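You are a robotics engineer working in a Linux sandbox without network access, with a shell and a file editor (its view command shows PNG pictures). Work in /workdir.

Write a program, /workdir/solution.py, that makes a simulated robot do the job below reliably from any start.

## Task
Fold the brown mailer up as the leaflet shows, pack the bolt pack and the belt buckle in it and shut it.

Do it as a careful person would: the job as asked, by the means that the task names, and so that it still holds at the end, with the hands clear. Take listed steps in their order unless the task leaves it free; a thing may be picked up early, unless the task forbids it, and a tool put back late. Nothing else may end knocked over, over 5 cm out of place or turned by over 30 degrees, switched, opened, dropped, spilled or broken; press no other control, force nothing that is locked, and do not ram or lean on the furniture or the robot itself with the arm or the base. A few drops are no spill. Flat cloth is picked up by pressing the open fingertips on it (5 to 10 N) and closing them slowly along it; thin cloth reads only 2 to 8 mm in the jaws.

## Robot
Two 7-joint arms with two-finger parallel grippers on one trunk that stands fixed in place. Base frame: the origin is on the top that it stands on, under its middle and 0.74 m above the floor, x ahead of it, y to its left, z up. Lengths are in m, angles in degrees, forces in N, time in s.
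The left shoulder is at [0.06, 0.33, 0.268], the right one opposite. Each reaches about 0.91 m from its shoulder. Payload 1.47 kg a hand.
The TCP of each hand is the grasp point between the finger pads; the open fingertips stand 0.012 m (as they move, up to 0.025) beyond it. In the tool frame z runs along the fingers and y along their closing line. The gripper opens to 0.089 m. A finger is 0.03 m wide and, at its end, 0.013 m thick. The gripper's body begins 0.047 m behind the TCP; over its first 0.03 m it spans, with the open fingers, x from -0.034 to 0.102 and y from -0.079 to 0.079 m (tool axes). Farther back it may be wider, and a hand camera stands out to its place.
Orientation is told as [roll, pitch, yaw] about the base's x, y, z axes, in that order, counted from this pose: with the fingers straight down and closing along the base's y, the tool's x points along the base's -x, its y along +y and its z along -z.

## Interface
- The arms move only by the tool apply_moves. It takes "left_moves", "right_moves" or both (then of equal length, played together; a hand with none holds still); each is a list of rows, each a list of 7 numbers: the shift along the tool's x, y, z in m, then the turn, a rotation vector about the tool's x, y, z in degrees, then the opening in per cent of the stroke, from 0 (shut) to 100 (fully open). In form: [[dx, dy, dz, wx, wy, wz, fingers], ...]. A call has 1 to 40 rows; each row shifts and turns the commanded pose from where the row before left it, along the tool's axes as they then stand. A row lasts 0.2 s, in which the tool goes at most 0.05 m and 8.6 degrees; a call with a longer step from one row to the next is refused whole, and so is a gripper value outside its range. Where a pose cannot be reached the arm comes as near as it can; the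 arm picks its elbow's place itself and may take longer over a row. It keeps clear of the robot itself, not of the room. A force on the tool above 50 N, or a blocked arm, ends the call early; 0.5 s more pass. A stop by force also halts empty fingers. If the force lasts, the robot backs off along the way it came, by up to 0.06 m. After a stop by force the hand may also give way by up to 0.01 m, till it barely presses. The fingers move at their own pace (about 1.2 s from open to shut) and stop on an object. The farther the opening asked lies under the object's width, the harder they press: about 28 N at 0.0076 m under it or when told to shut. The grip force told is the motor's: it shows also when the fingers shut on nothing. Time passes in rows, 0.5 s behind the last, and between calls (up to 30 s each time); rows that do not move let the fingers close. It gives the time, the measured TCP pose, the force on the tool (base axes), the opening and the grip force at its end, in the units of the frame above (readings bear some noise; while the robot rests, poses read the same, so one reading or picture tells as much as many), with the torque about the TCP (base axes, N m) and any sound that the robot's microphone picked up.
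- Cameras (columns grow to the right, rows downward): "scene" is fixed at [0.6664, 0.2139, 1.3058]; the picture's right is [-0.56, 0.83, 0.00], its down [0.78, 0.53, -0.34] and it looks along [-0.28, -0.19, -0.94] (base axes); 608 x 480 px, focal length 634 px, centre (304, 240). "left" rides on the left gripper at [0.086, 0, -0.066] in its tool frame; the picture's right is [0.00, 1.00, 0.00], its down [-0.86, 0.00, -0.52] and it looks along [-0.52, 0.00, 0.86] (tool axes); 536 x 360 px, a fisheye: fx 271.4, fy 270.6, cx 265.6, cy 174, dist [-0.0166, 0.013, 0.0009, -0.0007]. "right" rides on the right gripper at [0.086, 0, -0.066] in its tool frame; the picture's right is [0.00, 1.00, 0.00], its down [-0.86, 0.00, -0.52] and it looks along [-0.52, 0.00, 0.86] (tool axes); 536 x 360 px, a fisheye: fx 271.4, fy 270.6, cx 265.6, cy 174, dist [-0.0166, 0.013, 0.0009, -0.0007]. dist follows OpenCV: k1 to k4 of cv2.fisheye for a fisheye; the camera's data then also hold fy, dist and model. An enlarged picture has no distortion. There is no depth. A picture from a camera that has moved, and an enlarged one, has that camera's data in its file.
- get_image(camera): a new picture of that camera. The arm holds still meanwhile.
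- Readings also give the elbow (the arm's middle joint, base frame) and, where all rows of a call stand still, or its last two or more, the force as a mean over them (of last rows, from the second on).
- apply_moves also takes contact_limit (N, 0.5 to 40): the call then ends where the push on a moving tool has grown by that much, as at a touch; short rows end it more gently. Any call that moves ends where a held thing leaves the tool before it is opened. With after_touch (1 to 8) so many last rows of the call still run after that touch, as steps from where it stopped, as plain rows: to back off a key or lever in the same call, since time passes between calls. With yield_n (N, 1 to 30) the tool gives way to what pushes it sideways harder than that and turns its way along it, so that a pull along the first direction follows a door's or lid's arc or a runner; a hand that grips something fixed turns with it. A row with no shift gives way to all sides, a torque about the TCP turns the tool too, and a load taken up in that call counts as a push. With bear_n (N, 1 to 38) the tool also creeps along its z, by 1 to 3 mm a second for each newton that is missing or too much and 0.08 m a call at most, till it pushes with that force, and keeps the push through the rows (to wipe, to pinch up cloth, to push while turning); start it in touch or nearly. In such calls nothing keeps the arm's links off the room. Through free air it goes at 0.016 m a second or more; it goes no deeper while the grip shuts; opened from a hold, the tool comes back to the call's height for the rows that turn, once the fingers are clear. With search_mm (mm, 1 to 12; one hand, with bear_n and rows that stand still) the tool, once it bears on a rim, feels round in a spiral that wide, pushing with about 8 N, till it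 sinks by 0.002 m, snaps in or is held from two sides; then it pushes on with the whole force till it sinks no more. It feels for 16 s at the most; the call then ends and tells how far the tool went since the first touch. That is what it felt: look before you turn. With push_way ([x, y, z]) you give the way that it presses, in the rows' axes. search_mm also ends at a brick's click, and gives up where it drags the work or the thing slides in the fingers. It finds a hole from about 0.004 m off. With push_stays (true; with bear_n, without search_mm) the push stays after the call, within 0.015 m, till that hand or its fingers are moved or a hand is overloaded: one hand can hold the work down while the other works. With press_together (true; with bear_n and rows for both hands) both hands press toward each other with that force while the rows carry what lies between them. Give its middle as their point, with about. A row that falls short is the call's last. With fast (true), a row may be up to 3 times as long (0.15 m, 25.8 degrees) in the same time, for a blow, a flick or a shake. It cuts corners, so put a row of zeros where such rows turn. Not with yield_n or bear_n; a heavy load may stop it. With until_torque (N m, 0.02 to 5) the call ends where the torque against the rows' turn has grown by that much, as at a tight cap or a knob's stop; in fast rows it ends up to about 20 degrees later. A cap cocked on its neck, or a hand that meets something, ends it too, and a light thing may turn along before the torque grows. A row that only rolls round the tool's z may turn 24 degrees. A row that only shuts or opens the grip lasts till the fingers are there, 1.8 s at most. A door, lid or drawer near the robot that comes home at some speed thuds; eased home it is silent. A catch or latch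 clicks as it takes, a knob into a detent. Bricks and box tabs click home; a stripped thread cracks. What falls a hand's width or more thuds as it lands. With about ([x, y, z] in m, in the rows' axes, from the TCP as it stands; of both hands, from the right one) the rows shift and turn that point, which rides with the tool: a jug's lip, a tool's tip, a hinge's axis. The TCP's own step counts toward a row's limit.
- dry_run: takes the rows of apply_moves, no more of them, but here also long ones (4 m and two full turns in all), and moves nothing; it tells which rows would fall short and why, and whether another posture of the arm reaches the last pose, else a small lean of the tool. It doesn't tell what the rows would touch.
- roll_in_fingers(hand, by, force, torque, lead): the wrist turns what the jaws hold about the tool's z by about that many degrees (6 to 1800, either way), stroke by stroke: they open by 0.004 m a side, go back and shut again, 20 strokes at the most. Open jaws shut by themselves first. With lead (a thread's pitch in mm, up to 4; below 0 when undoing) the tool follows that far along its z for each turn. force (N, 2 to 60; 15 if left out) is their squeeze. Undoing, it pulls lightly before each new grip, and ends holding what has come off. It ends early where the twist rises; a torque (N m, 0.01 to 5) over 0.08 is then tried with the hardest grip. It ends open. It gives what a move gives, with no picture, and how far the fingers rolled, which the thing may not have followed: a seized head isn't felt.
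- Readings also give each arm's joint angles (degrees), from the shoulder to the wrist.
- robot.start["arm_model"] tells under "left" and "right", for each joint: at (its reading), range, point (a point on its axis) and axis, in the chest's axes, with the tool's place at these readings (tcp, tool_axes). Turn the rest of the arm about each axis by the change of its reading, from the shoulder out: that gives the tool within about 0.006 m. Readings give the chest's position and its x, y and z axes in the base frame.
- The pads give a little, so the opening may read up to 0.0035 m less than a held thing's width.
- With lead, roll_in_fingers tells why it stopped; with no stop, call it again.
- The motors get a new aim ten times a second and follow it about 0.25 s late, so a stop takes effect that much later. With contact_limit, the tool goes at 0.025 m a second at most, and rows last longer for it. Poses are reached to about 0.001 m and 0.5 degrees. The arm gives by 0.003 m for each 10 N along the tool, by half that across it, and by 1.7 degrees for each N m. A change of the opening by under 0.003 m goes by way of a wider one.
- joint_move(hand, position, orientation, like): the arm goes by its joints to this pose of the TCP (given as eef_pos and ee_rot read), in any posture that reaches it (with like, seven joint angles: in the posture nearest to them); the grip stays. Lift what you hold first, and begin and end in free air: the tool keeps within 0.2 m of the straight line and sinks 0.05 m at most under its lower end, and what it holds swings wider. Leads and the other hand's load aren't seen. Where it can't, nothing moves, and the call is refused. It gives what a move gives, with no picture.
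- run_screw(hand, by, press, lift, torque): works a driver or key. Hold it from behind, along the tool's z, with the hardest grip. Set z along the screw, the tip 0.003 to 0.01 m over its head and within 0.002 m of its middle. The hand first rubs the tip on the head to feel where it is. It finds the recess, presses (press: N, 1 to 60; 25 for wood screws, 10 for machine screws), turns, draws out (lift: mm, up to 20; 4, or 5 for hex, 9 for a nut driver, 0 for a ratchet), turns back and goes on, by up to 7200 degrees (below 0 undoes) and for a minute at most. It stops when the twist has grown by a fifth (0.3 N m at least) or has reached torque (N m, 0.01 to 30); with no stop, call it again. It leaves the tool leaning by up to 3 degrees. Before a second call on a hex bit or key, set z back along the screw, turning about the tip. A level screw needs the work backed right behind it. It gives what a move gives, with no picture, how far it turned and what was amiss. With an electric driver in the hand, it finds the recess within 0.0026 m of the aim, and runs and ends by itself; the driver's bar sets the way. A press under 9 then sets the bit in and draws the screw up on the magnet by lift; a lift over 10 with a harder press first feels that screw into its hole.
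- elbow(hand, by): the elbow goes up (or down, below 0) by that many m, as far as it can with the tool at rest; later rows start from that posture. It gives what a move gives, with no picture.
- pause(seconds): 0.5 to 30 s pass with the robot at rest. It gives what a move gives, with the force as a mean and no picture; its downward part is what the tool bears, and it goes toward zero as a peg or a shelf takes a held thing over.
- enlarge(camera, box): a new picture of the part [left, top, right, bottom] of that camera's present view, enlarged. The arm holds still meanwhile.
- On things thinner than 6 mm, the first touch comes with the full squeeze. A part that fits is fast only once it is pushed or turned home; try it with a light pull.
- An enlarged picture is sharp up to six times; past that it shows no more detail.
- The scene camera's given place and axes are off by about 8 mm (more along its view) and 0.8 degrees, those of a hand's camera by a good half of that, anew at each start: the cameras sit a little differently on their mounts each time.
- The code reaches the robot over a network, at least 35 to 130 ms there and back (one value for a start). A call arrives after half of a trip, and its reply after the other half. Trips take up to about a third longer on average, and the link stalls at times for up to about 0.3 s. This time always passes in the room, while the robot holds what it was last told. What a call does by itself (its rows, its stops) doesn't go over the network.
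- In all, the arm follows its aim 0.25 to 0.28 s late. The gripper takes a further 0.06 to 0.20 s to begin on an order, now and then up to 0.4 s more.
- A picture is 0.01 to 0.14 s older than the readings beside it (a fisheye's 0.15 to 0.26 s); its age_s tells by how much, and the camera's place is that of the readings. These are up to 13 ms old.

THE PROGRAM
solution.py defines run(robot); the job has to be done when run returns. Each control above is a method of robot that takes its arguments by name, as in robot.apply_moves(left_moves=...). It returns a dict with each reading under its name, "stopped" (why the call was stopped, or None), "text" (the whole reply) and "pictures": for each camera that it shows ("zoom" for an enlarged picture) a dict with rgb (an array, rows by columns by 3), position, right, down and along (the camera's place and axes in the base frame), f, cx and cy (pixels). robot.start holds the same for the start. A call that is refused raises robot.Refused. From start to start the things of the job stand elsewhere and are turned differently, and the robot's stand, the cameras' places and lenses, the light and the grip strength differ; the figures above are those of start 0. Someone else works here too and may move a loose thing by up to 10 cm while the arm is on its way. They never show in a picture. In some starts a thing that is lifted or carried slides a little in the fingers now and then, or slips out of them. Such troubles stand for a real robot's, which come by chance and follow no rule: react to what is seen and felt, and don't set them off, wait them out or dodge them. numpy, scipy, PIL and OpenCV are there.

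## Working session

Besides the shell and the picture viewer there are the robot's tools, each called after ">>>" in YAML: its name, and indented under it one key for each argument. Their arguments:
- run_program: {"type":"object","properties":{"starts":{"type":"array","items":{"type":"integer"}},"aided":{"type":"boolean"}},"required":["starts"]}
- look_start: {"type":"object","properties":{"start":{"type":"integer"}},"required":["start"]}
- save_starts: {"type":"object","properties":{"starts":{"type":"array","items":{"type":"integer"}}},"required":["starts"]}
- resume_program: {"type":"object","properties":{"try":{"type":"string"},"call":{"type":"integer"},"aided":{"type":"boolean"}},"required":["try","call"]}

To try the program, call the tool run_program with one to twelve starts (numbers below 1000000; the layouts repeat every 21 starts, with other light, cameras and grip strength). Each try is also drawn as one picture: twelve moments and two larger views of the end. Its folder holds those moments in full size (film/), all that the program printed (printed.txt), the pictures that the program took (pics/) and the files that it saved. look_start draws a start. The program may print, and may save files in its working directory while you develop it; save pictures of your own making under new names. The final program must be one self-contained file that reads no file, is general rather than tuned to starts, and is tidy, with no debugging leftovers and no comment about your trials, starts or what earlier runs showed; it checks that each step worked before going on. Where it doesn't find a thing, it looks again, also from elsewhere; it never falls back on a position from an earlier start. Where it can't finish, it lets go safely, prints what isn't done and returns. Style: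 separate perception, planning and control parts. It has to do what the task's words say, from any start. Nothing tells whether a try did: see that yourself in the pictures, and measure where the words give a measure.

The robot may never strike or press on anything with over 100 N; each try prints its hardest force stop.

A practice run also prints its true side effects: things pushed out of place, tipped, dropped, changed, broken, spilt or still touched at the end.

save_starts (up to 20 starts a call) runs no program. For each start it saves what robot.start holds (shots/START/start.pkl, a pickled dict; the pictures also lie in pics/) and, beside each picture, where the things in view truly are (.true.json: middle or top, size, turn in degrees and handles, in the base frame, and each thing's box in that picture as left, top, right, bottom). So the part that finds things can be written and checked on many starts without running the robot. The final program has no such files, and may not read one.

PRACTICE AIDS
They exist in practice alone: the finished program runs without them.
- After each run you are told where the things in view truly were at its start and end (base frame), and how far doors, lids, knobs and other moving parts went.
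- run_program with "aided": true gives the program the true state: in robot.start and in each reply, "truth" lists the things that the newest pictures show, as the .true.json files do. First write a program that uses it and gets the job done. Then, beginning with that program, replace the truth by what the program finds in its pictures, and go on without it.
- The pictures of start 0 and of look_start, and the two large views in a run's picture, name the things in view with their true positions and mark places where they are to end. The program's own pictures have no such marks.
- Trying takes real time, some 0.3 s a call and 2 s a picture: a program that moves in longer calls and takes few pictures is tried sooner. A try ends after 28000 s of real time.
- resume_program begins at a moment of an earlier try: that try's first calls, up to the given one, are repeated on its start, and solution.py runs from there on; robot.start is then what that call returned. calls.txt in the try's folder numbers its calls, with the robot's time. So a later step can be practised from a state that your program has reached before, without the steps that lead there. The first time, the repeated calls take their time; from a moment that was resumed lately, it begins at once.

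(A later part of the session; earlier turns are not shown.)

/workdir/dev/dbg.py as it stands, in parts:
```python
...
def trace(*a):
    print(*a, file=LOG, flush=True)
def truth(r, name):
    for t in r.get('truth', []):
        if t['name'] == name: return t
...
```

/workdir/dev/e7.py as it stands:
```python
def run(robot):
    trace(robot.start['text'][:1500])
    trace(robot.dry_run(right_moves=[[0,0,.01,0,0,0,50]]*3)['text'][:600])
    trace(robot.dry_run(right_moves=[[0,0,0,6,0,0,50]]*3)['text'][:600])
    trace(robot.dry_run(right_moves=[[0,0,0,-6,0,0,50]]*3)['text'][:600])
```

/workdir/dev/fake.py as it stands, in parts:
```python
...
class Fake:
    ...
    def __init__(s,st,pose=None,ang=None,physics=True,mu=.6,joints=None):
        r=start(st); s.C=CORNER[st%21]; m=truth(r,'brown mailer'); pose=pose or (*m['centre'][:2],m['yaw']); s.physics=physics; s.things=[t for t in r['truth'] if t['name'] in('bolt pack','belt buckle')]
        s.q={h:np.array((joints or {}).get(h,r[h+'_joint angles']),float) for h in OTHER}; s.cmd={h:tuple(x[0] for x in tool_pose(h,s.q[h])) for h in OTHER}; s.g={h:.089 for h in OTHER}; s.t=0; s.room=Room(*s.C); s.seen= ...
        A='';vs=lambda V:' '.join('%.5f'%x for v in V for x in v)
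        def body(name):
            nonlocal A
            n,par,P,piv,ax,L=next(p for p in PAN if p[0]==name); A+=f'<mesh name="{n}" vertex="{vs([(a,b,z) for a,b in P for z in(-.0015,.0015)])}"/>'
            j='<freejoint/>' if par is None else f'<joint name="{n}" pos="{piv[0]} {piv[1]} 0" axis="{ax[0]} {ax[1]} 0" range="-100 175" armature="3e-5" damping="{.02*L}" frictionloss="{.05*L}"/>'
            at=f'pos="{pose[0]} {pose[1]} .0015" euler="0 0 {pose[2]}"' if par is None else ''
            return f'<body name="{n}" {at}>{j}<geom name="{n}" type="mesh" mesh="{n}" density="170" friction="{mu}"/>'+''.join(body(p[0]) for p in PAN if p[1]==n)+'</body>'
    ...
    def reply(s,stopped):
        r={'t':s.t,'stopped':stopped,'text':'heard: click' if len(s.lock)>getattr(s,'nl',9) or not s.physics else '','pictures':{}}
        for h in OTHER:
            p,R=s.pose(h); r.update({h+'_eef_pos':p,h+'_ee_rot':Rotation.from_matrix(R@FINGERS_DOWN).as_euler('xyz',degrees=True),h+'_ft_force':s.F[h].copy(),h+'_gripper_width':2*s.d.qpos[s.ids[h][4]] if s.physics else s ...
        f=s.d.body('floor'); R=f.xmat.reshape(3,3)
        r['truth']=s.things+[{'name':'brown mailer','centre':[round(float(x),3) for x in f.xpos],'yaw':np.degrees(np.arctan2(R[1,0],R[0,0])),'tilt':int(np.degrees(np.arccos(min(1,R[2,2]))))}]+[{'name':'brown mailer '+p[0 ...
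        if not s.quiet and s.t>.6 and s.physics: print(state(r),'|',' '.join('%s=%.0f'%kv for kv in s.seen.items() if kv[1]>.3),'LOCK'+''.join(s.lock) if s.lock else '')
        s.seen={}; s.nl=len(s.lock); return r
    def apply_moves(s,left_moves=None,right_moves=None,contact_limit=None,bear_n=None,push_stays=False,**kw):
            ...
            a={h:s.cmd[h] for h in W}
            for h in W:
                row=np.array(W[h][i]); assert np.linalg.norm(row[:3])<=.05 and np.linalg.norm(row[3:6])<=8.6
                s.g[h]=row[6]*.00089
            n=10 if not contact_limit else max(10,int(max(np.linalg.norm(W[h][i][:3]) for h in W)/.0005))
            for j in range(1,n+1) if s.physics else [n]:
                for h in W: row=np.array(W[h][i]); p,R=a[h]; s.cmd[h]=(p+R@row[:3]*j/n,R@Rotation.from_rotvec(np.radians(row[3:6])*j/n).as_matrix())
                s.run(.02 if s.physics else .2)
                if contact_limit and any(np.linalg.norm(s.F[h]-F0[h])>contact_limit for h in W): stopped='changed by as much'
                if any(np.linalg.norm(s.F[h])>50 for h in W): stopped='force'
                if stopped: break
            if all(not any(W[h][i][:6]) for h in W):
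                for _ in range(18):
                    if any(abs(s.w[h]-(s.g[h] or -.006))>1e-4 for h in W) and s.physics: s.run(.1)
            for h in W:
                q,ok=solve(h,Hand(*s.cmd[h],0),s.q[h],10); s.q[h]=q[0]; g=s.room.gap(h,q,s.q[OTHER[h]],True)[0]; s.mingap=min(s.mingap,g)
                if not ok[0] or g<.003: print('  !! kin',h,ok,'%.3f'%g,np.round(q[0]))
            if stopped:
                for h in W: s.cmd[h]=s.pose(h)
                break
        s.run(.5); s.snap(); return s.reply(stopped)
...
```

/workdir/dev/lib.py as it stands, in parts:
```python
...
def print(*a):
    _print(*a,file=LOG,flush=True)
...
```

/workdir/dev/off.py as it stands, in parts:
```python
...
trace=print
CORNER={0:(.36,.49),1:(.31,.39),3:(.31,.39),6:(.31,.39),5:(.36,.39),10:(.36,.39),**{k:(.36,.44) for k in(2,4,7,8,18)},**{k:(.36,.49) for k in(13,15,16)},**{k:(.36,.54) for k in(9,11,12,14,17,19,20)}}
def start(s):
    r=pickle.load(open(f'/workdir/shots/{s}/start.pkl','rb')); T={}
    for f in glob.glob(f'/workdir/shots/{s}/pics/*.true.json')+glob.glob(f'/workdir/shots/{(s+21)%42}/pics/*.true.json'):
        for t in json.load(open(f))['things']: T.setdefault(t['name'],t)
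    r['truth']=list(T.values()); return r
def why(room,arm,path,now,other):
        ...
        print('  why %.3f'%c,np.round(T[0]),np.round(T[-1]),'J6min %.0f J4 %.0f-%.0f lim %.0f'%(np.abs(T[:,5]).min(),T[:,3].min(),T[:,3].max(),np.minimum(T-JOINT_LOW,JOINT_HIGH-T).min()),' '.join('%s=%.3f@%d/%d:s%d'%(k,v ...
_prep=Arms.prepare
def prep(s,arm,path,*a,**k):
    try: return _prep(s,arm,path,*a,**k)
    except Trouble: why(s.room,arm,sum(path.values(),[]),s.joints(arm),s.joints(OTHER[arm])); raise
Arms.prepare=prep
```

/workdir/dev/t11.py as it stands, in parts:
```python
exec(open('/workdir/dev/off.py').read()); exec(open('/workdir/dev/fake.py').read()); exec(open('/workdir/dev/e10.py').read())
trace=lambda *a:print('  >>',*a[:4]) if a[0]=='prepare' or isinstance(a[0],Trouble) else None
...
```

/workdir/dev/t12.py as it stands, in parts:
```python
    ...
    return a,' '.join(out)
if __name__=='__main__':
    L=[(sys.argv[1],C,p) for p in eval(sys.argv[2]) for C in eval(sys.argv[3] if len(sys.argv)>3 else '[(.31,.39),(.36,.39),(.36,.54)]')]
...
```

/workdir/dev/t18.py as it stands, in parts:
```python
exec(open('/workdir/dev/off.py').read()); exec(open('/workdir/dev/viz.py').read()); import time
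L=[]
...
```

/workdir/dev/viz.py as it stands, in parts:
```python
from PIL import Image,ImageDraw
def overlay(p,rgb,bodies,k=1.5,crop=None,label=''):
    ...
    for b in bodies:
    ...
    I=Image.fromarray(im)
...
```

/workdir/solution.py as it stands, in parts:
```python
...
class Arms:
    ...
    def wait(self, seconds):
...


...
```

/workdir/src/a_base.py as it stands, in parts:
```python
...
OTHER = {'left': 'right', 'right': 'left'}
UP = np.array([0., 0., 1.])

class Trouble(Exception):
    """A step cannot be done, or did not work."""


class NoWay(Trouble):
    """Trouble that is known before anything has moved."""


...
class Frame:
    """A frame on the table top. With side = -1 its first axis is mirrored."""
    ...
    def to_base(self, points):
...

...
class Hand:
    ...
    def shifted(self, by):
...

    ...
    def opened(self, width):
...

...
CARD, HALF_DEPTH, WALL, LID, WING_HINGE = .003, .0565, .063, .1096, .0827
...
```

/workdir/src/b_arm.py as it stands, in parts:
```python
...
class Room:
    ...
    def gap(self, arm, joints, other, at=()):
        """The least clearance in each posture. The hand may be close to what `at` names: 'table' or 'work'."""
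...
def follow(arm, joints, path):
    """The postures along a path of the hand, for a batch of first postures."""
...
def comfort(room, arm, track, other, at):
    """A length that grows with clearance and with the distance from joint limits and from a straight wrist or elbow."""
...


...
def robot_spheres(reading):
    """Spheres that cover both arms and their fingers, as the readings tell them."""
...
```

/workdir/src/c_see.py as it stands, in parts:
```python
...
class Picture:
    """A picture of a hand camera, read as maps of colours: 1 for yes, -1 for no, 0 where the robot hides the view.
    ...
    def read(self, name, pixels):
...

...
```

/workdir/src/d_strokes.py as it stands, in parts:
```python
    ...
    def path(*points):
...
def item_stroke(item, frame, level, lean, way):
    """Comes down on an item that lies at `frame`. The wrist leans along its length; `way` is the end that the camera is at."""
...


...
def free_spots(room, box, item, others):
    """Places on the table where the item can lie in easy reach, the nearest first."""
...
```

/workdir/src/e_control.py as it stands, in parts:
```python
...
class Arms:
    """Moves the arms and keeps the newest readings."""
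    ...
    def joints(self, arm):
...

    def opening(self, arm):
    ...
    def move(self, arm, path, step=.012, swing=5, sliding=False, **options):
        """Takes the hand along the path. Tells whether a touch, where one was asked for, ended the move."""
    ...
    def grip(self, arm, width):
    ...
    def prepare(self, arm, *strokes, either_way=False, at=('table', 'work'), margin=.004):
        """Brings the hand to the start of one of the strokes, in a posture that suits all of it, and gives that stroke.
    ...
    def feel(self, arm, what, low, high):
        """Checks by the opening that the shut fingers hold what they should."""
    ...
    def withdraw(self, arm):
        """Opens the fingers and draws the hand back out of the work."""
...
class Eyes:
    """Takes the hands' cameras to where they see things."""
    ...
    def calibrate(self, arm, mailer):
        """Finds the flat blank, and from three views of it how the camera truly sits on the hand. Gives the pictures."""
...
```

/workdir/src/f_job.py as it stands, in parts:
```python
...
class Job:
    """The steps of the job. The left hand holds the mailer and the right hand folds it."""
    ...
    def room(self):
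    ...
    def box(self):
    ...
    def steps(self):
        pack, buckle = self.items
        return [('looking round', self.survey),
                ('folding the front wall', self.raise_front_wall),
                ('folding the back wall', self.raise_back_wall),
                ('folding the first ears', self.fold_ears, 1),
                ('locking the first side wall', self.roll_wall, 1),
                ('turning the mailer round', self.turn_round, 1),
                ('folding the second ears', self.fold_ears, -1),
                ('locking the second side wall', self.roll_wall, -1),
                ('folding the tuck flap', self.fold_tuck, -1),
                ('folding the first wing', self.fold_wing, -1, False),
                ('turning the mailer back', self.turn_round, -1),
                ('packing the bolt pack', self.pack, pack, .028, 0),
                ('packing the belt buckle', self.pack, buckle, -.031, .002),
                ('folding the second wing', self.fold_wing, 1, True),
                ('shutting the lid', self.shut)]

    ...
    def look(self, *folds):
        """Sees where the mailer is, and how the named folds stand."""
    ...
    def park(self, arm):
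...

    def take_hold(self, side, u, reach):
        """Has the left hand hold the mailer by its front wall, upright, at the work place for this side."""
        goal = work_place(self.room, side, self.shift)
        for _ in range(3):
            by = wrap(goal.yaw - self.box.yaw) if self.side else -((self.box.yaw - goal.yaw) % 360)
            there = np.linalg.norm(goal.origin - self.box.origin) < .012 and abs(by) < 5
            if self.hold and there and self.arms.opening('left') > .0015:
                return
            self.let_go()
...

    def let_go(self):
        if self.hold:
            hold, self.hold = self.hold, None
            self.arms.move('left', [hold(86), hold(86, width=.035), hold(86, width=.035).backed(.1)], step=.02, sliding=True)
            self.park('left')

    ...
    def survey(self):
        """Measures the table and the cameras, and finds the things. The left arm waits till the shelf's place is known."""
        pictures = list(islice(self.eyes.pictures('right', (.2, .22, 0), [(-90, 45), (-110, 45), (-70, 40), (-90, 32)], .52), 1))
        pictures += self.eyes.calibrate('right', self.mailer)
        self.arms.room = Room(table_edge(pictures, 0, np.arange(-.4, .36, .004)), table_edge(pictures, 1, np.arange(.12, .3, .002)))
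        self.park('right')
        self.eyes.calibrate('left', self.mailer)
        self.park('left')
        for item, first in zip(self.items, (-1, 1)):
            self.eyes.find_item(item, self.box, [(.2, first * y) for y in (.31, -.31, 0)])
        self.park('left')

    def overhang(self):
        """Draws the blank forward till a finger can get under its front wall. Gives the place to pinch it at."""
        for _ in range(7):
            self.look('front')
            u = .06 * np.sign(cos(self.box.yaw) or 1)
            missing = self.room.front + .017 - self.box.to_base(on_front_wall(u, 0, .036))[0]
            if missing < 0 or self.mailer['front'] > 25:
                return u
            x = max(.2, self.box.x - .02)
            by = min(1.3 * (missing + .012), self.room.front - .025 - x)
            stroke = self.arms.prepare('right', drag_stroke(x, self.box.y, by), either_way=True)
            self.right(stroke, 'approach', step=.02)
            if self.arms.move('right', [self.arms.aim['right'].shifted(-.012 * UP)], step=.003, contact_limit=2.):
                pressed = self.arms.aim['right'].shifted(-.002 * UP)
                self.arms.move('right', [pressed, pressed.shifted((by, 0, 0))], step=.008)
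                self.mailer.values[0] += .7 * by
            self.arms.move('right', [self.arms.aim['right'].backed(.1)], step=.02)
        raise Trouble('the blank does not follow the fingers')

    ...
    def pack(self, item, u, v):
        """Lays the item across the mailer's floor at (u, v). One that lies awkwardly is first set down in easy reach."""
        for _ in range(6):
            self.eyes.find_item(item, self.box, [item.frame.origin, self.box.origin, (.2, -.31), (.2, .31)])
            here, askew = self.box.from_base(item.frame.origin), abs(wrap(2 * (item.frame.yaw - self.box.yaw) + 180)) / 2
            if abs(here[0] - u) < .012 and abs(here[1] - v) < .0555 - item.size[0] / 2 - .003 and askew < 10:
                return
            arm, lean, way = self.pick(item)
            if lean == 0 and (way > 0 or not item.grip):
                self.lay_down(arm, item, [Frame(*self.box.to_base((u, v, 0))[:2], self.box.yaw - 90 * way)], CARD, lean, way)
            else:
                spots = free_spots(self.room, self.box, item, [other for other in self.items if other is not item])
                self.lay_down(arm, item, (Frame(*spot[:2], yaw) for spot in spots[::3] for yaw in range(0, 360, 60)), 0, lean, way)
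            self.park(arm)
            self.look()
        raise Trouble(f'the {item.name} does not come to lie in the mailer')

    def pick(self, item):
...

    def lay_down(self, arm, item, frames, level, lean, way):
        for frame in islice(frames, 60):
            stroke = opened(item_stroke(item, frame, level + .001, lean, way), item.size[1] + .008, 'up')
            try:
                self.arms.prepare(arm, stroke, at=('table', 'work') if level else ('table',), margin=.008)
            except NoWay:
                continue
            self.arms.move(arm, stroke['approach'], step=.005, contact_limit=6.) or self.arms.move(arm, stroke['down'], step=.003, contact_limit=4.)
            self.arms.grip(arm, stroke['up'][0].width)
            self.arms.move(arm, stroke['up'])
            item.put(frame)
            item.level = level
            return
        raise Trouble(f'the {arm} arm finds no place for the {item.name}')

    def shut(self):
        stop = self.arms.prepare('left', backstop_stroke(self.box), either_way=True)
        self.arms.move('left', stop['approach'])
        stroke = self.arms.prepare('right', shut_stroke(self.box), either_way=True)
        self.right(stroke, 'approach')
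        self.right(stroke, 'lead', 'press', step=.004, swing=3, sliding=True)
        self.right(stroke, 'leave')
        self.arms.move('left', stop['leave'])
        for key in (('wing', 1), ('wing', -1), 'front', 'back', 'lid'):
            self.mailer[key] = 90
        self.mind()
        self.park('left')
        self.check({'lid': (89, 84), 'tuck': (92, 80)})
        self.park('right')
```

```bash
cd /workdir && python - <<'E'
def sub(f,a,b):
    s=open(f).read(); assert s.count(a)>=1,(f,a); open(f,'w').write(s.replace(a,b,1))
f='src/f_job.py'
s=open(f).read()
i=s.index("            if lean == 0 and (way > 0"); j=s.index("            self.park(arm)\n            self.look()")
s=s[:i]+'''            spots = free_spots(self.room, self.box, item, [other for other in self.items if other is not item])
            places = [(Frame(*spot[:2], yaw), 0) for spot in spots[:30:3] for yaw in range(0, 360, 60)]
            if lean == 0 and (way > 0 or not item.grip):
                places.insert(0, (Frame(*self.box.to_base((u, v, 0))[:2], self.box.yaw - 90 * way), CARD))
            self.lay_down(arm, item, places, lean, way)
'''+s[j:]
i=s.index("    def lay_down("); j=s.index("    def shut(")
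s=s[:i]+'''    def lay_down(self, arm, item, places, lean, way):
        """Sets the held item down at the first of the places (frame, level) that the hand gets to."""
        for frame, level in places:
            stroke = opened(item_stroke(item, frame, level + .001, lean, way), item.size[1] + .008, 'up')
            try:
                self.arms.prepare(arm, stroke, at=('table', 'work') if level else ('table',), margin=.008)
            except NoWay:
                continue
            self.arms.feel(arm, f'the {item.name}', item.size[1] - .007, item.size[1] + .004)
            self.arms.move(arm, stroke['approach'] + stroke['down'], step=.004, contact_limit=5.)
            if self.arms.aim[arm].p[2] > stroke['down'][0].p[2] + .012:
                self.arms.move(arm, stroke['approach'][:1])
                continue
            self.arms.grip(arm, stroke['up'][0].width)
            self.arms.move(arm, stroke['up'])
            item.put(frame)
            item.level = level
            return
        raise Trouble(f'the {arm} arm finds no place for the {item.name}')

'''+s[j:]
s=s.replace('''    def let_go(self):''','''    def recover(self):
        """After trouble, sets down what a hand carries and takes the hands out of the work; the holding hand stays."""
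        for arm in ('right',) if self.hold else ('right', 'left'):
            hand = self.arms.aim[arm]
            if hand.width == 0 and self.arms.opening(arm) > .035:
                self.arms.move(arm, [hand.shifted((.025 - hand.p[2]) * UP)], step=.005, contact_limit=4.)
            if self.room.gap(arm, self.arms.joints(arm), None)[0] < .015:
                self.arms.withdraw(arm)

    def let_go(self):''')
s+='''

def run(robot):
    job = Job(robot)
    steps = job.steps()
    failures = 0
    while steps and failures < 3:
        name, step, *arguments = steps[0]
        try:
            if failures:
                job.recover()
            step(*arguments)
            steps, failures = steps[1:], 0
        except (Trouble, robot.Refused) as trouble:
            print(f'Trouble in {name}: {trouble}')
            failures += 1
    if steps:
        for way_out in (job.recover, job.let_go):
            try:
                way_out()
            except (Trouble, robot.Refused) as trouble:
                print(f'Trouble in letting go: {trouble}')
        print('Not done: ' + ', '.join(name for name, *_ in steps) + '.')
    else:
        print('The mailer is folded, packed and shut.')
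'''
open(f,'w').write(s)
sub('dev/fake.py',"s.q[OTHER[h]],True)","s.q[OTHER[h]],('table','work'))")
sub('dev/off.py',"except Trouble: why(s.room,arm,sum(path.values(),[]),s.joints(arm),s.joints(OTHER[arm])); raise","except Trouble:\n        if WHY: why(s.room,arm,sum(path.values(),[]),s.joints(arm),s.joints(OTHER[arm]))\n        raise")
sub('dev/off.py',"_prep=Arms.prepare","WHY=False\n_prep=Arms.prepare")
sub('dev/off.py',"CORNER={0:(.36,.49),1:(.31,.39),3:(.31,.39),6:(.31,.39),5:(.36,.39),10:(.36,.39),**{k:(.36,.44) for k in(2,4,7,8,18)},**{k:(.36,.49) for k in(13,15,16)},**{k:(.36,.54) for k in(9,11,12,14,17,19,20)}}","CORNER={0:(.36,.49),1:(.31,.39),3:(.31,.39),6:(.31,.39),5:(.36,.39),10:(.36,.39),**{k:(.36,.44) for k in(2,4,7,8,18)},**{k:(.36,.49) for k in(13,15,16)},**{k:(.36,.54) for k in(9,11,12,14,17,19,20)}}")
E
cat > dev/t19.py <<'E'
# kinematic dry run of the whole job on saved starts
exec(open('/workdir/dev/off.py').read()); exec(open('/workdir/dev/fake.py').read()); import time,io,contextlib
exec(''.join(open(f).read() for f in sorted(glob.glob('/workdir/src/[ac]_*.py'))).replace('class Trouble','class T_').replace('class NoWay','class N_'))
from multiprocessing import Pool
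def one(s):
    global table_edge,fit,search,locate_mailer,locate_item,best_postures
    R=Fake(s,physics=False); r=start(s); T={n:truth(r,n) for n in('brown mailer','bolt pack','belt buckle')}; buf=io.StringIO(); seen=set(); t0=time.time(); low={}
    for n in T:
        if T[n] is None: T[n]={'centre':[.2,.38 if 'buck' in n else -.25],'yaw':30}
    def put(b,n):
        if n not in seen: b.put(Frame(*T[n]['centre'][:2],T[n]['yaw'])); seen.add(n)
        return True
    table_edge=lambda p,a,o:CORNER[s%21][a]; fit=lambda *a,**k:1; search=lambda m,*a:put(m,'brown mailer'); locate_mailer=lambda *a:True; locate_item=lambda it,*a:put(it,it.name)
    Eyes.picture=lambda e,a:None; Arms.feel=lambda *a:None; Arms.opening=lambda a,h:max(.003,a.reply[h+'_gripper_width']) if a.reply[h+'_gripper_width']<.03 else .03
    _am=R.apply_moves
    def am(**k):
        o=_am(**k); o['text']='heard: click, click'
        if k.get('contact_limit')==2.: o['stopped']='changed by as much'
        return o
    R.apply_moves=am
    def prep(a,arm,*st,**k):
        who=sys._getframe(1).f_code.co_name
        try: o=_prep(a,arm,*st,**k)
        except NoWay:
            print('-'+who[:6]+arm[0],end=' ')
            if who not in('pictures','pick','lay_down'): why(a.room,arm,sum(st[0].values(),[]),a.joints(arm),a.joints(OTHER[arm]))
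            raise
        c=comfort(a.room,arm,follow(arm,a.joints(arm),sum(o.values(),[]))[0],a.joints(OTHER[arm]),k.get('at',('table','work')))[0]
        if c<.015: print('%s:%s=%.0f'%(who,arm[0],1000*c),end=' ')
        if who=='pick': print('PICK',arm[0],sys._getframe(1).f_locals['lean'],end=' ')
        if who=='take_hold' and not low: low[1]=1; print('shift',sys._getframe(1).f_locals['self'].shift,sys._getframe(1).f_locals['self'].bulge,end=' ')
        return o
    Arms.prepare=prep
    with contextlib.redirect_stdout(buf): run(R)
    return '%d t=%.0f cpu=%.0f gap=%.3f '%(s,R.t,time.time()-t0,R.mingap)+buf.getvalue().strip()[:900]
if __name__=='__main__':
    for o in Pool(2,maxtasksperchild=1).imap(one,eval(sys.argv[1])): print(o,flush=True)
E
sed -i '/^exec(.*.join(open(f).read() for f in sorted/d' dev/t19.py
sed -i 's/^exec(open(.\/workdir\/dev\/off.py.).read()); exec(open(.\/workdir\/dev\/fake.py.).read()); import time,io,contextlib/exec(open("\/workdir\/dev\/off.py").read()); exec(open("\/workdir\/dev\/fake.py").read()); import time,io,contextlib/' dev/t19.py
export OMP_NUM_THREADS=1 OPENBLAS_NUM_THREADS=1; time python dev/t19.py "[14,1,12,17]"
```

```text
14 t=43 cpu=5 gap=0.047 -raise_r   why -0.040 [ 24.  68. -10.  64.  70. 121. 130.] [ 72.   5. -24. 129.  29.  38. 137.] J6min 9 J4 48-137 lim 0 fix5=0.012@19/29:s-23 fix6=-0.040@19/29:s-10
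Trouble in folding the front wall: the right arm finds no way to its work
-raise_r   why -0.040 [ 24.  68. -10.  64.  70. 121. 130.] [ 72.   5. -24. 129.  29.  38. 137.] J6min 9 J4 48-137 lim 0 fix5=0.012@19/29:s-23 fix6=-0.040@19/29:s-10
Trouble in folding the front wall: the right arm finds no way to its work
-raise_r   why -0.040 [ 24.  68. -10.  64.  70. 121. 130.] [ 72.   5. -24. 129.  29.  38. 137.] J6min 9 J4 48-137 lim 0 fix5=0.012@19/29:s-23 fix6=-0.040@19/29:s-10
Trouble in folding the front wall: the right arm finds no way to its work
Not done: folding the front wall, folding the back wall, folding the first ears, locking the first side wall, turning the mailer round, folding the second ears, locking the second sid
1 t=62 cpu=6 gap=0.019 -picturr -picturr raise_front_wall:r=6 -take_hl unreachable at [0] of 17
Trouble in folding the back wall: the left arm finds no way to its work
-take_hl unreachable at [0] of 17
Trouble in folding the back wall: the left arm finds no way to its work
-take_hl unreachable at [0] of 17
Trouble in folding the back wall: the left arm finds no way to its work
Not done: folding the back wall, folding the first ears, locking the first side wall, turning the mailer round, folding the second ears, locking the second side wall, folding the tuck flap, folding the first wing, turning the mailer back, packing the bolt pack, packing the belt buckle, folding the second wing, shutting the lid.
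Still running in the background as job /tmp/bash_jobs.1000/9e34ddd29f4d (pid 6666).
```

```bash
cd /workdir && kill -- -$(cat /tmp/bash_jobs.1000/9e34ddd29f4d/pid)
cat > dev/hook.py <<'E'
import pickle, sys
NP = [0]; JOB = []
def true_pose(r):
    """Pose of the mailer from all pivots that ride with the floor."""
    m = truth(r, 'brown mailer')
    return np.array([*m['centre'][:2], m['yaw']]) if m else None
def _picture(self, arm):
    self.arms.wait(.5)
    reply = self.arms.robot.get_image(camera=arm); data = reply['pictures'][arm]; NP[0] += 1
    job = JOB[0]; self.last = reply
    pickle.dump(dict(arm=arm, data=data, reading={k: v for k, v in self.arms.reply.items() if k not in ('pictures', 'truth')}, truth=reply.get('truth', []),
                     mount=self.mounts[arm].copy(), mailer=job.mailer.values.copy(), items=[(i.values.copy(), i.level) for i in job.items],
                     who=[sys._getframe(k).f_code.co_name for k in range(1, 6)]), open('p%02d.pkl' % NP[0], 'wb'))
    return Picture(data, self.mounts[arm], robot_spheres(self.arms.reply))
Eyes.picture = _picture
_init = Job.__init__
def _job(self, robot): _init(self, robot); JOB.append(self)
Job.__init__ = _job
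E
cat > dev/e12.py <<'E'
def run(robot):
    job = Job(robot); self = job
    pictures = list(islice(self.eyes.pictures('right', (.2, .22, 0), [(-90, 45), (-110, 45), (-70, 40), (-90, 32)], .52), 1))
    try:
        pictures += self.eyes.calibrate('right', self.mailer)
        trace(table_edge(pictures, 0, np.arange(-.4, .36, .004)), table_edge(pictures, 1, np.arange(.12, .3, .002)), self.mailer.values[:3], true_pose(self.eyes.last), self.eyes.mounts['right'])
    except Trouble as e: trace(e)
    list(islice(self.eyes.pictures('right', (.14, .48, .15), [(-60, 15), (-70, 10), (-50, 25), (-80, 20)], .5), 1))
    list(islice(self.eyes.pictures('right', (.22, -.3, 0), [(0, 73), (60, 73)], .32), 1))
E
cat > dev/mk.sh <<'E'
#!/bin/bash
cd /workdir; cat src/[a-f]_*.py dev/dbg.py dev/hook.py dev/$1.py > solution.py
E
dev/mk.sh e12; python -c "import ast;ast.parse(open('solution.py').read())"
```

```text
(no output)
```

>>> run_program:
  starts: [1,5,8,13,12,35]
  aided: true

```text
start 1: the program ran to its end; ended at 39 s after 27 calls; force stops 0; side effects: none; picture: runs/039_start1/film.png
truly, at the start (base frame, m): brown mailer middle [0.176, -0.11, 0.002], turned 68.0 degrees; bolt pack middle [0.2, -0.4, 0.009], turned -128.0 degrees; brown mailer inside top [0.172, -0.108, 0.003], turned 68.0 degrees; belt buckle middle [0.044, 0.187, 0.011], turned 123.0 degrees; push rivet middle [0.01, -0.677, 0.017], turned -90.0 degrees; heater key middle [0.085, -0.685, 0.014], turned 78.0 degrees; push rivet middle [0.01, -0.633, 0.017], turned -90.0 degrees; switch slider middle [0.155, -0.685, 0.017], turned 90.0 degrees; fan key middle [0.085, -0.627, 0.014], turned 74.0 degrees; rivet block middle [0.01, -0.655, 0.009], turned 90.0 degrees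; brown mailer right front ear middle [0.299, -0.035, 0.002], turned to -0.0 degrees (shut 90.0, open 0.0); switch slider middle [0.155, -0.627, 0.017], turned 96.0 degrees; memory key middle [0.23, -0.685, 0.014], turned 90.0 degrees; relay middle [0.085, -0.57, 0.008], turned 90.0 degrees; circuit board middle [0.0, -0.9, 0.021], turned 90.0 degrees; brown mailer right wall top middle [0.235, 0.039, 0.002], turned to 0.0 degrees (shut 90.0, open 0.0)
truly, at the end (base frame, m): brown mailer middle [0.176, -0.11, 0.002], turned 68.0 degrees; bolt pack middle [0.2, -0.4, 0.009], turned -128.0 degrees; brown mailer inside top [0.172, -0.108, 0.003], turned 68.0 degrees; belt buckle middle [0.044, 0.187, 0.011], turned 123.0 degrees; brown mailer left front ear middle [0.214, -0.249, 0.002], turned to -0.0 degrees (shut 90.0, open 0.0); brown mailer front wall middle [0.258, -0.142, 0.002], turned to 0.0 degrees (shut 90.0, open 0.0); brown mailer left outer wall middle [0.13, -0.226, 0.002], turned to -0.0 degrees (shut 90.0, open 0.0); brown mailer left wall top middle [0.117, -0.258, 0.002], turned to 0.0 degrees (shut 90.0, open 0.0); brown mailer left inner wall middle [0.104, -0.29, 0.002], turned to 0.0 degrees (shut 90.0, open 0.0); brown mailer right front ear middle [0.299, -0.035, 0.002], turned to -0.0 degrees (shut 90.0, open 0.0); memory key middle [0.23, -0.569, 0.014], turned 82.0 degrees; brown mailer right wall top middle [0.235, 0.039, 0.002], turned to 0.0 degrees (shut 90.0, open 0.0); brown mailer left back ear middle [0.053, -0.184, 0.002], turned to 0.0 degrees (shut 90.0, open 0.0); brown mailer right outer wall middle [0.222, 0.006, 0.002], turned to -0.0 degrees (shut 90.0, open 0.0); brown mailer right inner wall middle [0.248, 0.071, 0.002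], turned to 0.0 degrees (shut 90.0, open 0.0); switch slider middle [0.155, -0.569, 0.017], turned 102.0 degrees
truly, parts that move: brown mailer right front ear turns from 90 (shut) to 0 (open) degrees: -0 at the start, -0 to -0 on the way, -0 at the end; brown mailer right wall top turns from 90 (shut) to 0 (open) degrees: 0 at the start, 0 to 0 on the way, 0 at the end; brown mailer right outer wall turns from 90 (shut) to 0 (open) degrees: -0 at the start, -0 to -0 on the way, -0 at the end; brown mailer front wall turns from 90 (shut) to 0 (open) degrees: 0 at the start, 0 to 0 on the way, 0 at the end; brown mailer right inner wall turns from 90 (shut) to 0 (open) degrees: 0 at the start, 0 to 0 on the way, 0 at the end; brown mailer right back ear turns from 90 (shut) to 0 (open) degrees: 0 at the start, 0 to 0 on the way, 0 at the end; brown mailer back wall turns from 90 (shut) to 0 (open) degrees: -0 at the start, -0 to -0 on the way, -0 at the end; brown mailer left outer wall turns from 90 (shut) to 0 (open) degrees: -0 at the start, -0 to -0 on the way, -0 at the end

start 5: the program ran to its end; ended at 33 s after 20 calls; force stops 0; side effects: none; picture: runs/039_start5/film.png
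truly, at the start (base frame, m): brown mailer middle [0.247, -0.052, 0.002], turned 83.0 degrees; bolt pack middle [0.245, -0.397, 0.009], turned 102.0 degrees; brown mailer inside top [0.243, -0.051, 0.003], turned 83.0 degrees; belt buckle middle [0.228, 0.222, 0.011], turned -164.0 degrees; brown mailer right front ear middle [0.347, 0.052, 0.002], turned to -0.0 degrees (shut 90.0, open 0.0); heater key middle [0.135, -0.685, 0.014], turned 78.0 degrees; switch slider middle [0.205, -0.685, 0.017], turned 90.0 degrees; push rivet middle [0.06, -0.677, 0.017], turned -90.0 degrees; fan key middle [0.135, -0.627, 0.014], turned 74.0 degrees; switch slider middle [0.205, -0.627, 0.017], turned 96.0 degrees; brown mailer front wall middle [0.334, -0.062, 0.002], turned to 0.0 degrees (shut 90.0, open 0.0); push rivet middle [0.06, -0.633, 0.017], turned -90.0 degrees; rivet block middle [0.06, -0.655, 0.009], turned 90.0 degrees; memory key middle [0.28, -0.685, 0.014], turned 90.0 degrees; memory key middle [0.28, -0.627, 0.014], turned 86.0 degrees; brown mailer right outer wall middle [0.262, 0.072, 0.002], turned to -0.0 degrees (shut 90.0, open 0.0)
truly, at the end (base frame, m): brown mailer middle [0.247, -0.052, 0.002], turned 83.0 degrees; bolt pack middle [0.245, -0.397, 0.009], turned 102.0 degrees; brown mailer inside top [0.243, -0.051, 0.003], turned 83.0 degrees; belt buckle middle [0.228, 0.222, 0.011], turned -164.0 degrees; brown mailer right front ear middle [0.347, 0.052, 0.002], turned to -0.0 degrees (shut 90.0, open 0.0); brown mailer left inner wall middle [0.224, -0.245, 0.002], turned to 0.0 degrees (shut 90.0, open 0.0); brown mailer front wall middle [0.334, -0.062, 0.002], turned to 0.0 degrees (shut 90.0, open 0.0); brown mailer left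 wall top middle [0.228, -0.211, 0.002], turned to 0.0 degrees (shut 90.0, open 0.0); brown mailer right outer wall middle [0.262, 0.072, 0.002], turned to -0.0 degrees (shut 90.0, open 0.0); brown mailer left front ear middle [0.319, -0.176, 0.002], turned to -0.0 degrees (shut 90.0, open 0.0); brown mailer right wall top middle [0.266, 0.107, 0.002], turned to 0.0 degrees (shut 90.0, open 0.0); memory key middle [0.28, -0.569, 0.014], turned 82.0 degrees; brown mailer left outer wall middle [0.232, -0.176, 0.002], turned to -0.0 degrees (shut 90.0, open 0.0); brown mailer right inner wall middle [0.27, 0.141, 0.002], turned to 0.0 degrees (shut 90.0, open 0.0); switch slider middle [0.205, -0.569, 0.017], turned 102.0 degrees; brown mailer left back ear middle [0.147, -0.156, 0.002], turned to 0.0 degrees (shut 90.0, open 0.0)
truly, parts that move: brown mailer right front ear turns from 90 (shut) to 0 (open) degrees: -0 at the start, -0 to -0 on the way, -0 at the end; brown mailer front wall turns from 90 (shut) to 0 (open) degrees: 0 at the start, 0 to 0 on the way, 0 at the end; brown mailer right outer wall turns from 90 (shut) to 0 (open) degrees: -0 at the start, -0 to -0 on the way, -0 at the end; brown mailer right wall top turns from 90 (shut) to 0 (open) degrees: 0 at the start, 0 to 0 on the way, 0 at the end; brown mailer right inner wall turns from 90 (shut) to 0 (open) degrees: 0 at the start, 0 to 0 on the way, 0 at the end; brown mailer left front ear turns from 90 (shut) to 0 (open) degrees: -0 at the start, -0 to -0 on the way, -0 at the end; brown mailer left outer wall turns from 90 (shut) to 0 (open) degrees: -0 at the start, -0 to -0 on the way, -0 at the end; brown mailer left wall top turns from 90 (shut) to 0 (open) degrees: 0 at the start,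 0 to 0 on the way, 0 at the end

start 8: the program crashed; ended at 93 s after 64 calls; force stops 0; side effects: none; picture: runs/039_start8/film.png
truly, at the start (base frame, m): brown mailer middle [0.197, -0.045, 0.002], turned 60.0 degrees; bolt pack middle [0.203, -0.331, 0.009], turned -33.0 degrees; brown mailer inside top [0.194, -0.043, 0.003], turned 60.0 degrees; belt buckle middle [0.197, 0.354, 0.011], turned -173.0 degrees; brown mailer right inner wall middle [0.293, 0.124, 0.002], turned to 0.0 degrees (shut 90.0, open 0.0); brown mailer right front ear middle [0.33, 0.013, 0.002], turned to -0.0 degrees (shut 90.0, open 0.0); brown mailer right wall top middle [0.276, 0.094, 0.002], turned to 0.0 degrees (shut 90.0, open 0.0); brown mailer right outer wall middle [0.259, 0.064, 0.002], turned to -0.0 degrees (shut 90.0, open 0.0); brown mailer front wall middle [0.274, -0.088, 0.002], turned to 0.0 degrees (shut 90.0, open 0.0); brown mailer left front ear middle [0.216, -0.187, 0.002], turned to -0.0 degrees (shut 90.0, open 0.0); brown mailer right back ear middle [0.179, 0.098, 0.002], turned to -0.0 degrees (shut 90.0, open 0.0); brown mailer left outer wall middle [0.136, -0.153, 0.002], turned to -0.0 degrees (shut 90.0, open 0.0); brown mailer left wall top middle [0.118, -0.184, 0.002], turned to 0.0 degrees (shut 90.0, open 0.0); brown mailer back wall middle [0.121, -0.001, 0.002], turned to -0.0 degrees (shut 90.0, open 0.0); brown mailer right lid wing middle [0.097, 0.133, 0.002], turned to 0.0 degrees (shut 90.0, open 0.0); brown mailer left inner wall middle [0.101, -0.213, 0.002], turned to 0.0 degrees (shut 90.0, open 0.0)
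truly, at the end (base frame, m): brown mailer middle [0.197, -0.045, 0.002], turned 60.0 degrees; bolt pack middle [0.203, -0.331, 0.009], turned -33.0 degrees; brown mailer inside top [0.194, -0.043, 0.003], turned 60.0 degrees; belt buckle middle [0.197, 0.354, 0.011], turned -173.0 degrees; brown mailer right outer wall middle [0.259, 0.064, 0.002], turned to -0.0 degrees (shut 90.0, open 0.0); brown mailer right back ear middle [0.179, 0.098, 0.002], turned to -0.0 degrees (shut 90.0, open 0.0); brown mailer right wall top middle [0.276, 0.094, 0.002], turned to 0.0 degrees (shut 90.0, open 0.0); brown mailer back wall middle [0.121, -0.001, 0.002], turned to -0.0 degrees (shut 90.0, open 0.0); brown mailer right front ear middle [0.33, 0.013, 0.002], turned to -0.0 degrees (shut 90.0, open 0.0); brown mailer right inner wall middle [0.293, 0.124, 0.002], turned to 0.0 degrees (shut 90.0, open 0.0); brown mailer front wall middle [0.274, -0.088, 0.002], turned to 0.0 degrees (shut 90.0, open 0.0); brown mailer right lid wing middle [0.097, 0.133, 0.002], turned to 0.0 degrees (shut 90.0, open 0.0); brown mailer lid middle [0.046, 0.042, 0.002], turned to 0.0 degrees (shut 90.0, open 0.0); brown mailer left back ear middle [0.065, -0.102, 0.002], turned to 0.0 degrees (shut 90.0, open 0.0); brown mailer left outer wall middle [0.136, -0.153, 0.002], turned to -0.0 degrees (shut 90.0, open 0.0); brown mailer left front ear middle [0.216, -0.187, 0.002], turned to -0.0 degrees (shut 90.0, open 0.0)
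truly, parts that move: brown mailer right inner wall turns from 90 (shut) to 0 (open) degrees: 0 at the start, 0 to 0 on the way, 0 at the end; brown mailer right front ear turns from 90 (shut) to 0 (open) degrees: -0 at the start, -0 to -0 on the way, -0 at the end; brown mailer right wall top turns from 90 (shut) to 0 (open) degrees: 0 at the start, 0 to 0 on the way, 0 at the end; brown mailer right outer wall turns from 90 (shut) to 0 (open) degrees: -0 at the start, -0 to -0 on the way, -0 at the end; brown mailer front wall turns from 90 (shut) to 0 (open) degrees: 0 at the start, 0 to 0 on the way, 0 at the end; brown mailer left front ear turns from 90 (shut) to 0 (open) degrees: -0 at the start, -0 to -0 on the way, -0 at the end; brown mailer right back ear turns from 90 (shut) to 0 (open) degrees: -0 at the start, -0 to -0 on the way, -0 at the end; brown mailer left outer wall turns from 90 (shut) to 0 (open) degrees: -0 at the start, -0 to -0 on the way, -0 at the end
Traceback (most recent call last):
  File "solution.py", line 1479, in run
    pictures += self.eyes.calibrate('right', self.mailer)
                ~~~~~~~~~~~~~~~~~~~^^^^^^^^^^^^^^^^^^^^^^
  File "solution.py", line 1044, in calibrate
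    pictures = list(islice(self.pictures(arm, (.22, shift, 0), bearings, .38, rolls=(0,)), 3))
  File "solution.py", line 1034, in pictures
    self.arms.prepare(arm, *views, at=(), margin=.015)
    ~~~~~~~~~~~~~~~~~^^^^^^^^^^^^^^^^^^^^^^^^^^^^^^^^^
  File "solution.py", line 987, in prepare
    self.swing(arm, Hand(p[0], R[0], self.aim[arm].width), posture)
    ~~~~~~~~~~^^^^^^^^^^^^^^^^^^^^^^^^^^^^^^^^^^^^^^^^^^^^^^^^^^^^^
  File "solution.py", line 995, in swing
    self.note(self.robot.joint_move(hand=arm, position=hand.p.tolist(), orientation=angles.tolist(), like=posture.tolist()))
              ~~~~~~~~~~~~~~~~~~~~~^^^^^^^^^^^^^^^^^^^^^^^^^^^^^^^^^^^^^^^^^^^^^^^^^^^^^^^^^^^^^^^^^^^^^^^^^^^^^^^^^^^^^^^^
Refused: it found no way there; nothing moved

start 13: the program ran to its end; ended at 29 s after 18 calls; force stops 0; side effects: none; picture: runs/039_start13/film.png
truly, at the start (base frame, m): brown mailer middle [0.225, 0.038, 0.002], turned 70.0 degrees; bolt pack middle [0.26, -0.265, 0.009], turned -48.0 degrees; brown mailer inside top [0.222, 0.04, 0.003], turned 70.0 degrees; belt buckle middle [0.306, 0.333, 0.011], turned 110.0 degrees; brown mailer left front ear middle [0.267, -0.099, 0.002], turned to -0.0 degrees (shut 90.0, open 0.0); brown mailer front wall middle [0.308, 0.008, 0.002], turned to 0.0 degrees (shut 90.0, open 0.0); brown mailer right inner wall middle [0.293, 0.221, 0.002], turned to 0.0 degrees (shut 90.0, open 0.0); brown mailer right front ear middle [0.346, 0.116, 0.002], turned to -0.0 degrees (shut 90.0, open 0.0); brown mailer right wall top middle [0.281, 0.188, 0.002], turned to 0.0 degrees (shut 90.0, open 0.0); brown mailer right outer wall middle [0.269, 0.156, 0.002], turned to -0.0 degrees (shut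 90.0, open 0.0); brown mailer left outer wall middle [0.182, -0.079, 0.002], turned to -0.0 degrees (shut 90.0, open 0.0); brown mailer left wall top middle [0.17, -0.112, 0.002], turned to 0.0 degrees (shut 90.0, open 0.0); brown mailer left inner wall middle [0.158, -0.144, 0.002], turned to 0.0 degrees (shut 90.0, open 0.0); brown mailer right back ear middle [0.184, 0.176, 0.002], turned to 0.0 degrees (shut 90.0, open 0.0); brown mailer back wall middle [0.143, 0.069, 0.002], turned to -0.0 degrees (shut 90.0, open 0.0); brown mailer left back ear middle [0.104, -0.039, 0.002], turned to 0.0 degrees (shut 90.0, open 0.0)
truly, at the end (base frame, m): brown mailer middle [0.225, 0.038, 0.002], turned 70.0 degrees; bolt pack middle [0.26, -0.265, 0.009], turned -48.0 degrees; brown mailer inside top [0.222, 0.04, 0.003], turned 70.0 degrees; belt buckle middle [0.306, 0.333, 0.011], turned 110.0 degrees; memory key middle [0.28, -0.469, 0.014], turned 82.0 degrees; switch slider middle [0.205, -0.469, 0.017], turned 102.0 degrees; memory key middle [0.28, -0.527, 0.014], turned 86.0 degrees; switch slider middle [0.205, -0.527, 0.017], turned 96.0 degrees; relay middle [0.135, -0.47, 0.008], turned 90.0 degrees; memory key middle [0.28, -0.585, 0.014], turned 90.0 degrees; fan key middle [0.135, -0.527, 0.014], turned 74.0 degrees; switch slider middle [0.205, -0.585, 0.017], turned 90.0 degrees; brown mailer left inner wall middle [0.158, -0.144, 0.002], turned to 0.0 degrees (shut 90.0, open 0.0); heater key middle [0.135, -0.585, 0.014], turned 78.0 degrees; brown mailer right inner wall middle [0.293, 0.221, 0.002], turned to 0.0 degrees (shut 90.0, open 0.0); brown mailer left front ear middle [0.267, -0.099, 0.002], turned to -0.0 degrees (shut 90.0, open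 0.0)
truly, parts that move: brown mailer left front ear turns from 90 (shut) to 0 (open) degrees: -0 at the start, -0 to -0 on the way, -0 at the end; brown mailer front wall turns from 90 (shut) to 0 (open) degrees: 0 at the start, 0 to 0 on the way, 0 at the end; brown mailer right inner wall turns from 90 (shut) to 0 (open) degrees: 0 at the start, 0 to 0 on the way, 0 at the end; brown mailer right front ear turns from 90 (shut) to 0 (open) degrees: -0 at the start, -0 to -0 on the way, -0 at the end; brown mailer right wall top turns from 90 (shut) to 0 (open) degrees: 0 at the start, 0 to 0 on the way, 0 at the end; brown mailer right outer wall turns from 90 (shut) to 0 (open) degrees: -0 at the start, -0 to -0 on the way, -0 at the end; brown mailer left outer wall turns from 90 (shut) to 0 (open) degrees: -0 at the start, -0 to -0 on the way, -0 at the end; brown mailer left wall top turns from 90 (shut) to 0 (open) degrees: 0 at the start, 0 to 0 on the way, 0 at the end

start 12: the program ran to its end; ended at 32 s after 20 calls; force stops 0; side effects: none; picture: runs/039_start12/film.png
truly, at the start (base frame, m): brown mailer middle [0.198, 0.073, 0.002], turned 95.0 degrees; bolt pack middle [0.123, -0.202, 0.009], turned 47.0 degrees; brown mailer inside top [0.194, 0.072, 0.003], turned 95.0 degrees; belt buckle middle [0.222, 0.397, 0.011], turned 142.0 degrees; brown mailer front wall middle [0.286, 0.08, 0.002], turned to 0.0 degrees (shut 90.0, open 0.0); brown mailer left front ear middle [0.294, -0.035, 0.002], turned to -0.0 degrees (shut 90.0, open 0.0); brown mailer right front ear middle [0.275, 0.194, 0.002], turned to -0.0 degrees (shut 90.0, open 0.0); brown mailer left outer wall middle [0.209, -0.052, 0.002], turned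 to -0.0 degrees (shut 90.0, open 0.0); brown mailer left wall top middle [0.212, -0.087, 0.002], turned to 0.0 degrees (shut 90.0, open 0.0); brown mailer left inner wall middle [0.214, -0.121, 0.002], turned to 0.0 degrees (shut 90.0, open 0.0); brown mailer right outer wall middle [0.188, 0.197, 0.002], turned to -0.0 degrees (shut 90.0, open 0.0); brown mailer left back ear middle [0.121, -0.049, 0.002], turned to 0.0 degrees (shut 90.0, open 0.0); brown mailer back wall middle [0.11, 0.065, 0.002], turned to -0.0 degrees (shut 90.0, open 0.0); brown mailer right wall top middle [0.185, 0.232, 0.002], turned to 0.0 degrees (shut 90.0, open 0.0)
truly, at the end (base frame, m): brown mailer middle [0.198, 0.073, 0.002], turned 95.0 degrees; bolt pack middle [0.123, -0.202, 0.009], turned 47.0 degrees; brown mailer inside top [0.194, 0.072, 0.003], turned 95.0 degrees; belt buckle middle [0.222, 0.397, 0.011], turned 142.0 degrees; memory key middle [0.28, -0.419, 0.014], turned 82.0 degrees; switch slider middle [0.205, -0.419, 0.017], turned 102.0 degrees; memory key middle [0.28, -0.477, 0.014], turned 86.0 degrees; switch slider middle [0.205, -0.477, 0.017], turned 96.0 degrees; relay middle [0.135, -0.42, 0.008], turned 90.0 degrees; memory key middle [0.28, -0.535, 0.014], turned 90.0 degrees; fan key middle [0.135, -0.477, 0.014], turned 74.0 degrees; switch slider middle [0.205, -0.535, 0.017], turned 90.0 degrees; heater key middle [0.135, -0.535, 0.014], turned 78.0 degrees; push rivet middle [0.06, -0.483, 0.017], turned -90.0 degrees; brown mailer left inner wall middle [0.214, -0.121, 0.002], turned to 0.0 degrees (shut 90.0, open 0.0); rivet block middle [0.06, -0.505, 0.009], turned 90.0 degrees
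truly, parts that move: brown mailer front wall turns from 90 (shut) to 0 (open) degrees: 0 at the start, 0 to 0 on the way, 0 at the end; brown mailer left front ear turns from 90 (shut) to 0 (open) degrees: -0 at the start, -0 to -0 on the way, -0 at the end; brown mailer right front ear turns from 90 (shut) to 0 (open) degrees: -0 at the start, -0 to -0 on the way, -0 at the end; brown mailer left outer wall turns from 90 (shut) to 0 (open) degrees: -0 at the start, -0 to -0 on the way, -0 at the end; brown mailer left wall top turns from 90 (shut) to 0 (open) degrees: 0 at the start, 0 to 0 on the way, 0 at the end; brown mailer left inner wall turns from 90 (shut) to 0 (open) degrees: 0 at the start, 0 to 0 on the way, 0 at the end; brown mailer right outer wall turns from 90 (shut) to 0 (open) degrees: -0 at the start, -0 to -0 on the way, -0 at the end; brown mailer left back ear turns from 90 (shut) to 0 (open) degrees: 0 at the start, 0 to 0 on the way, 0 at the end

start 35: the program ran to its end; ended at 32 s after 20 calls; force stops 0; side effects: none; picture: runs/039_start35/film.png
truly, at the start (base frame, m): brown mailer middle [0.216, 0.062, 0.002], turned 71.0 degrees; bolt pack middle [0.129, -0.211, 0.009], turned -74.0 degrees; brown mailer inside top [0.213, 0.063, 0.003], turned 71.0 degrees; belt buckle middle [0.263, 0.376, 0.011], turned 87.0 degrees; safety goggles middle [-0.04, 0.75, 0.328], turned 90.0 degrees; brown mailer front wall middle [0.299, 0.033, 0.002], turned to 0.0 degrees (shut 90.0, open 0.0); brown mailer right front ear middle [0.336, 0.142, 0.002], turned to -0.0 degrees (shut 90.0, open 0.0); brown mailer left front ear middle [0.261, -0.075, 0.002], turned to -0.0 degrees (shut 90.0, open 0.0); brown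 mailer right outer wall middle [0.257, 0.18, 0.002], turned to -0.0 degrees (shut 90.0, open 0.0); brown mailer right wall top middle [0.269, 0.213, 0.002], turned to 0.0 degrees (shut 90.0, open 0.0); brown mailer left outer wall middle [0.175, -0.056, 0.002], turned to -0.0 degrees (shut 90.0, open 0.0); brown mailer right inner wall middle [0.28, 0.245, 0.002], turned to 0.0 degrees (shut 90.0, open 0.0)
truly, at the end (base frame, m): brown mailer middle [0.216, 0.062, 0.002], turned 71.0 degrees; bolt pack middle [0.129, -0.211, 0.009], turned -74.0 degrees; brown mailer inside top [0.213, 0.063, 0.003], turned 71.0 degrees; belt buckle middle [0.263, 0.376, 0.011], turned 87.0 degrees; safety goggles middle [-0.04, 0.75, 0.328], turned 90.0 degrees; memory key middle [0.28, -0.419, 0.014], turned 82.0 degrees; switch slider middle [0.205, -0.419, 0.017], turned 102.0 degrees; memory key middle [0.28, -0.477, 0.014], turned 86.0 degrees; switch slider middle [0.205, -0.477, 0.017], turned 96.0 degrees; relay middle [0.135, -0.42, 0.008], turned 90.0 degrees; memory key middle [0.28, -0.535, 0.014], turned 90.0 degrees; fan key middle [0.135, -0.477, 0.014], turned 74.0 degrees; switch slider middle [0.205, -0.535, 0.017], turned 90.0 degrees; heater key middle [0.135, -0.535, 0.014], turned 78.0 degrees; push rivet middle [0.06, -0.483, 0.017], turned -90.0 degrees; rivet block middle [0.06, -0.505, 0.009], turned 90.0 degrees
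truly, parts that move: brown mailer front wall turns from 90 (shut) to 0 (open) degrees: 0 at the start, 0 to 0 on the way, 0 at the end; brown mailer right front ear turns from 90 (shut) to 0 (open) degrees: -0 at the start, -0 to -0 on the way, -0 at the end; brown mailer left front ear turns from 90 (shut) to 0 (open) degrees: -0 at the start, -0 to -0 on the way, -0 at the end; brown mailer right outer wall turns from 90 (shut) to 0 (open) degrees: -0 at the start, -0 to -0 on the way, -0 at the end; brown mailer right wall top turns from 90 (shut) to 0 (open) degrees: 0 at the start, 0 to 0 on the way, 0 at the end; brown mailer left outer wall turns from 90 (shut) to 0 (open) degrees: -0 at the start, -0 to -0 on the way, -0 at the end; brown mailer right inner wall turns from 90 (shut) to 0 (open) degrees: 0 at the start, 0 to 0 on the way, 0 at the end; brown mailer left wall top turns from 90 (shut) to 0 (open) degrees: 0 at the start, 0 to 0 on the way, 0 at the end
```

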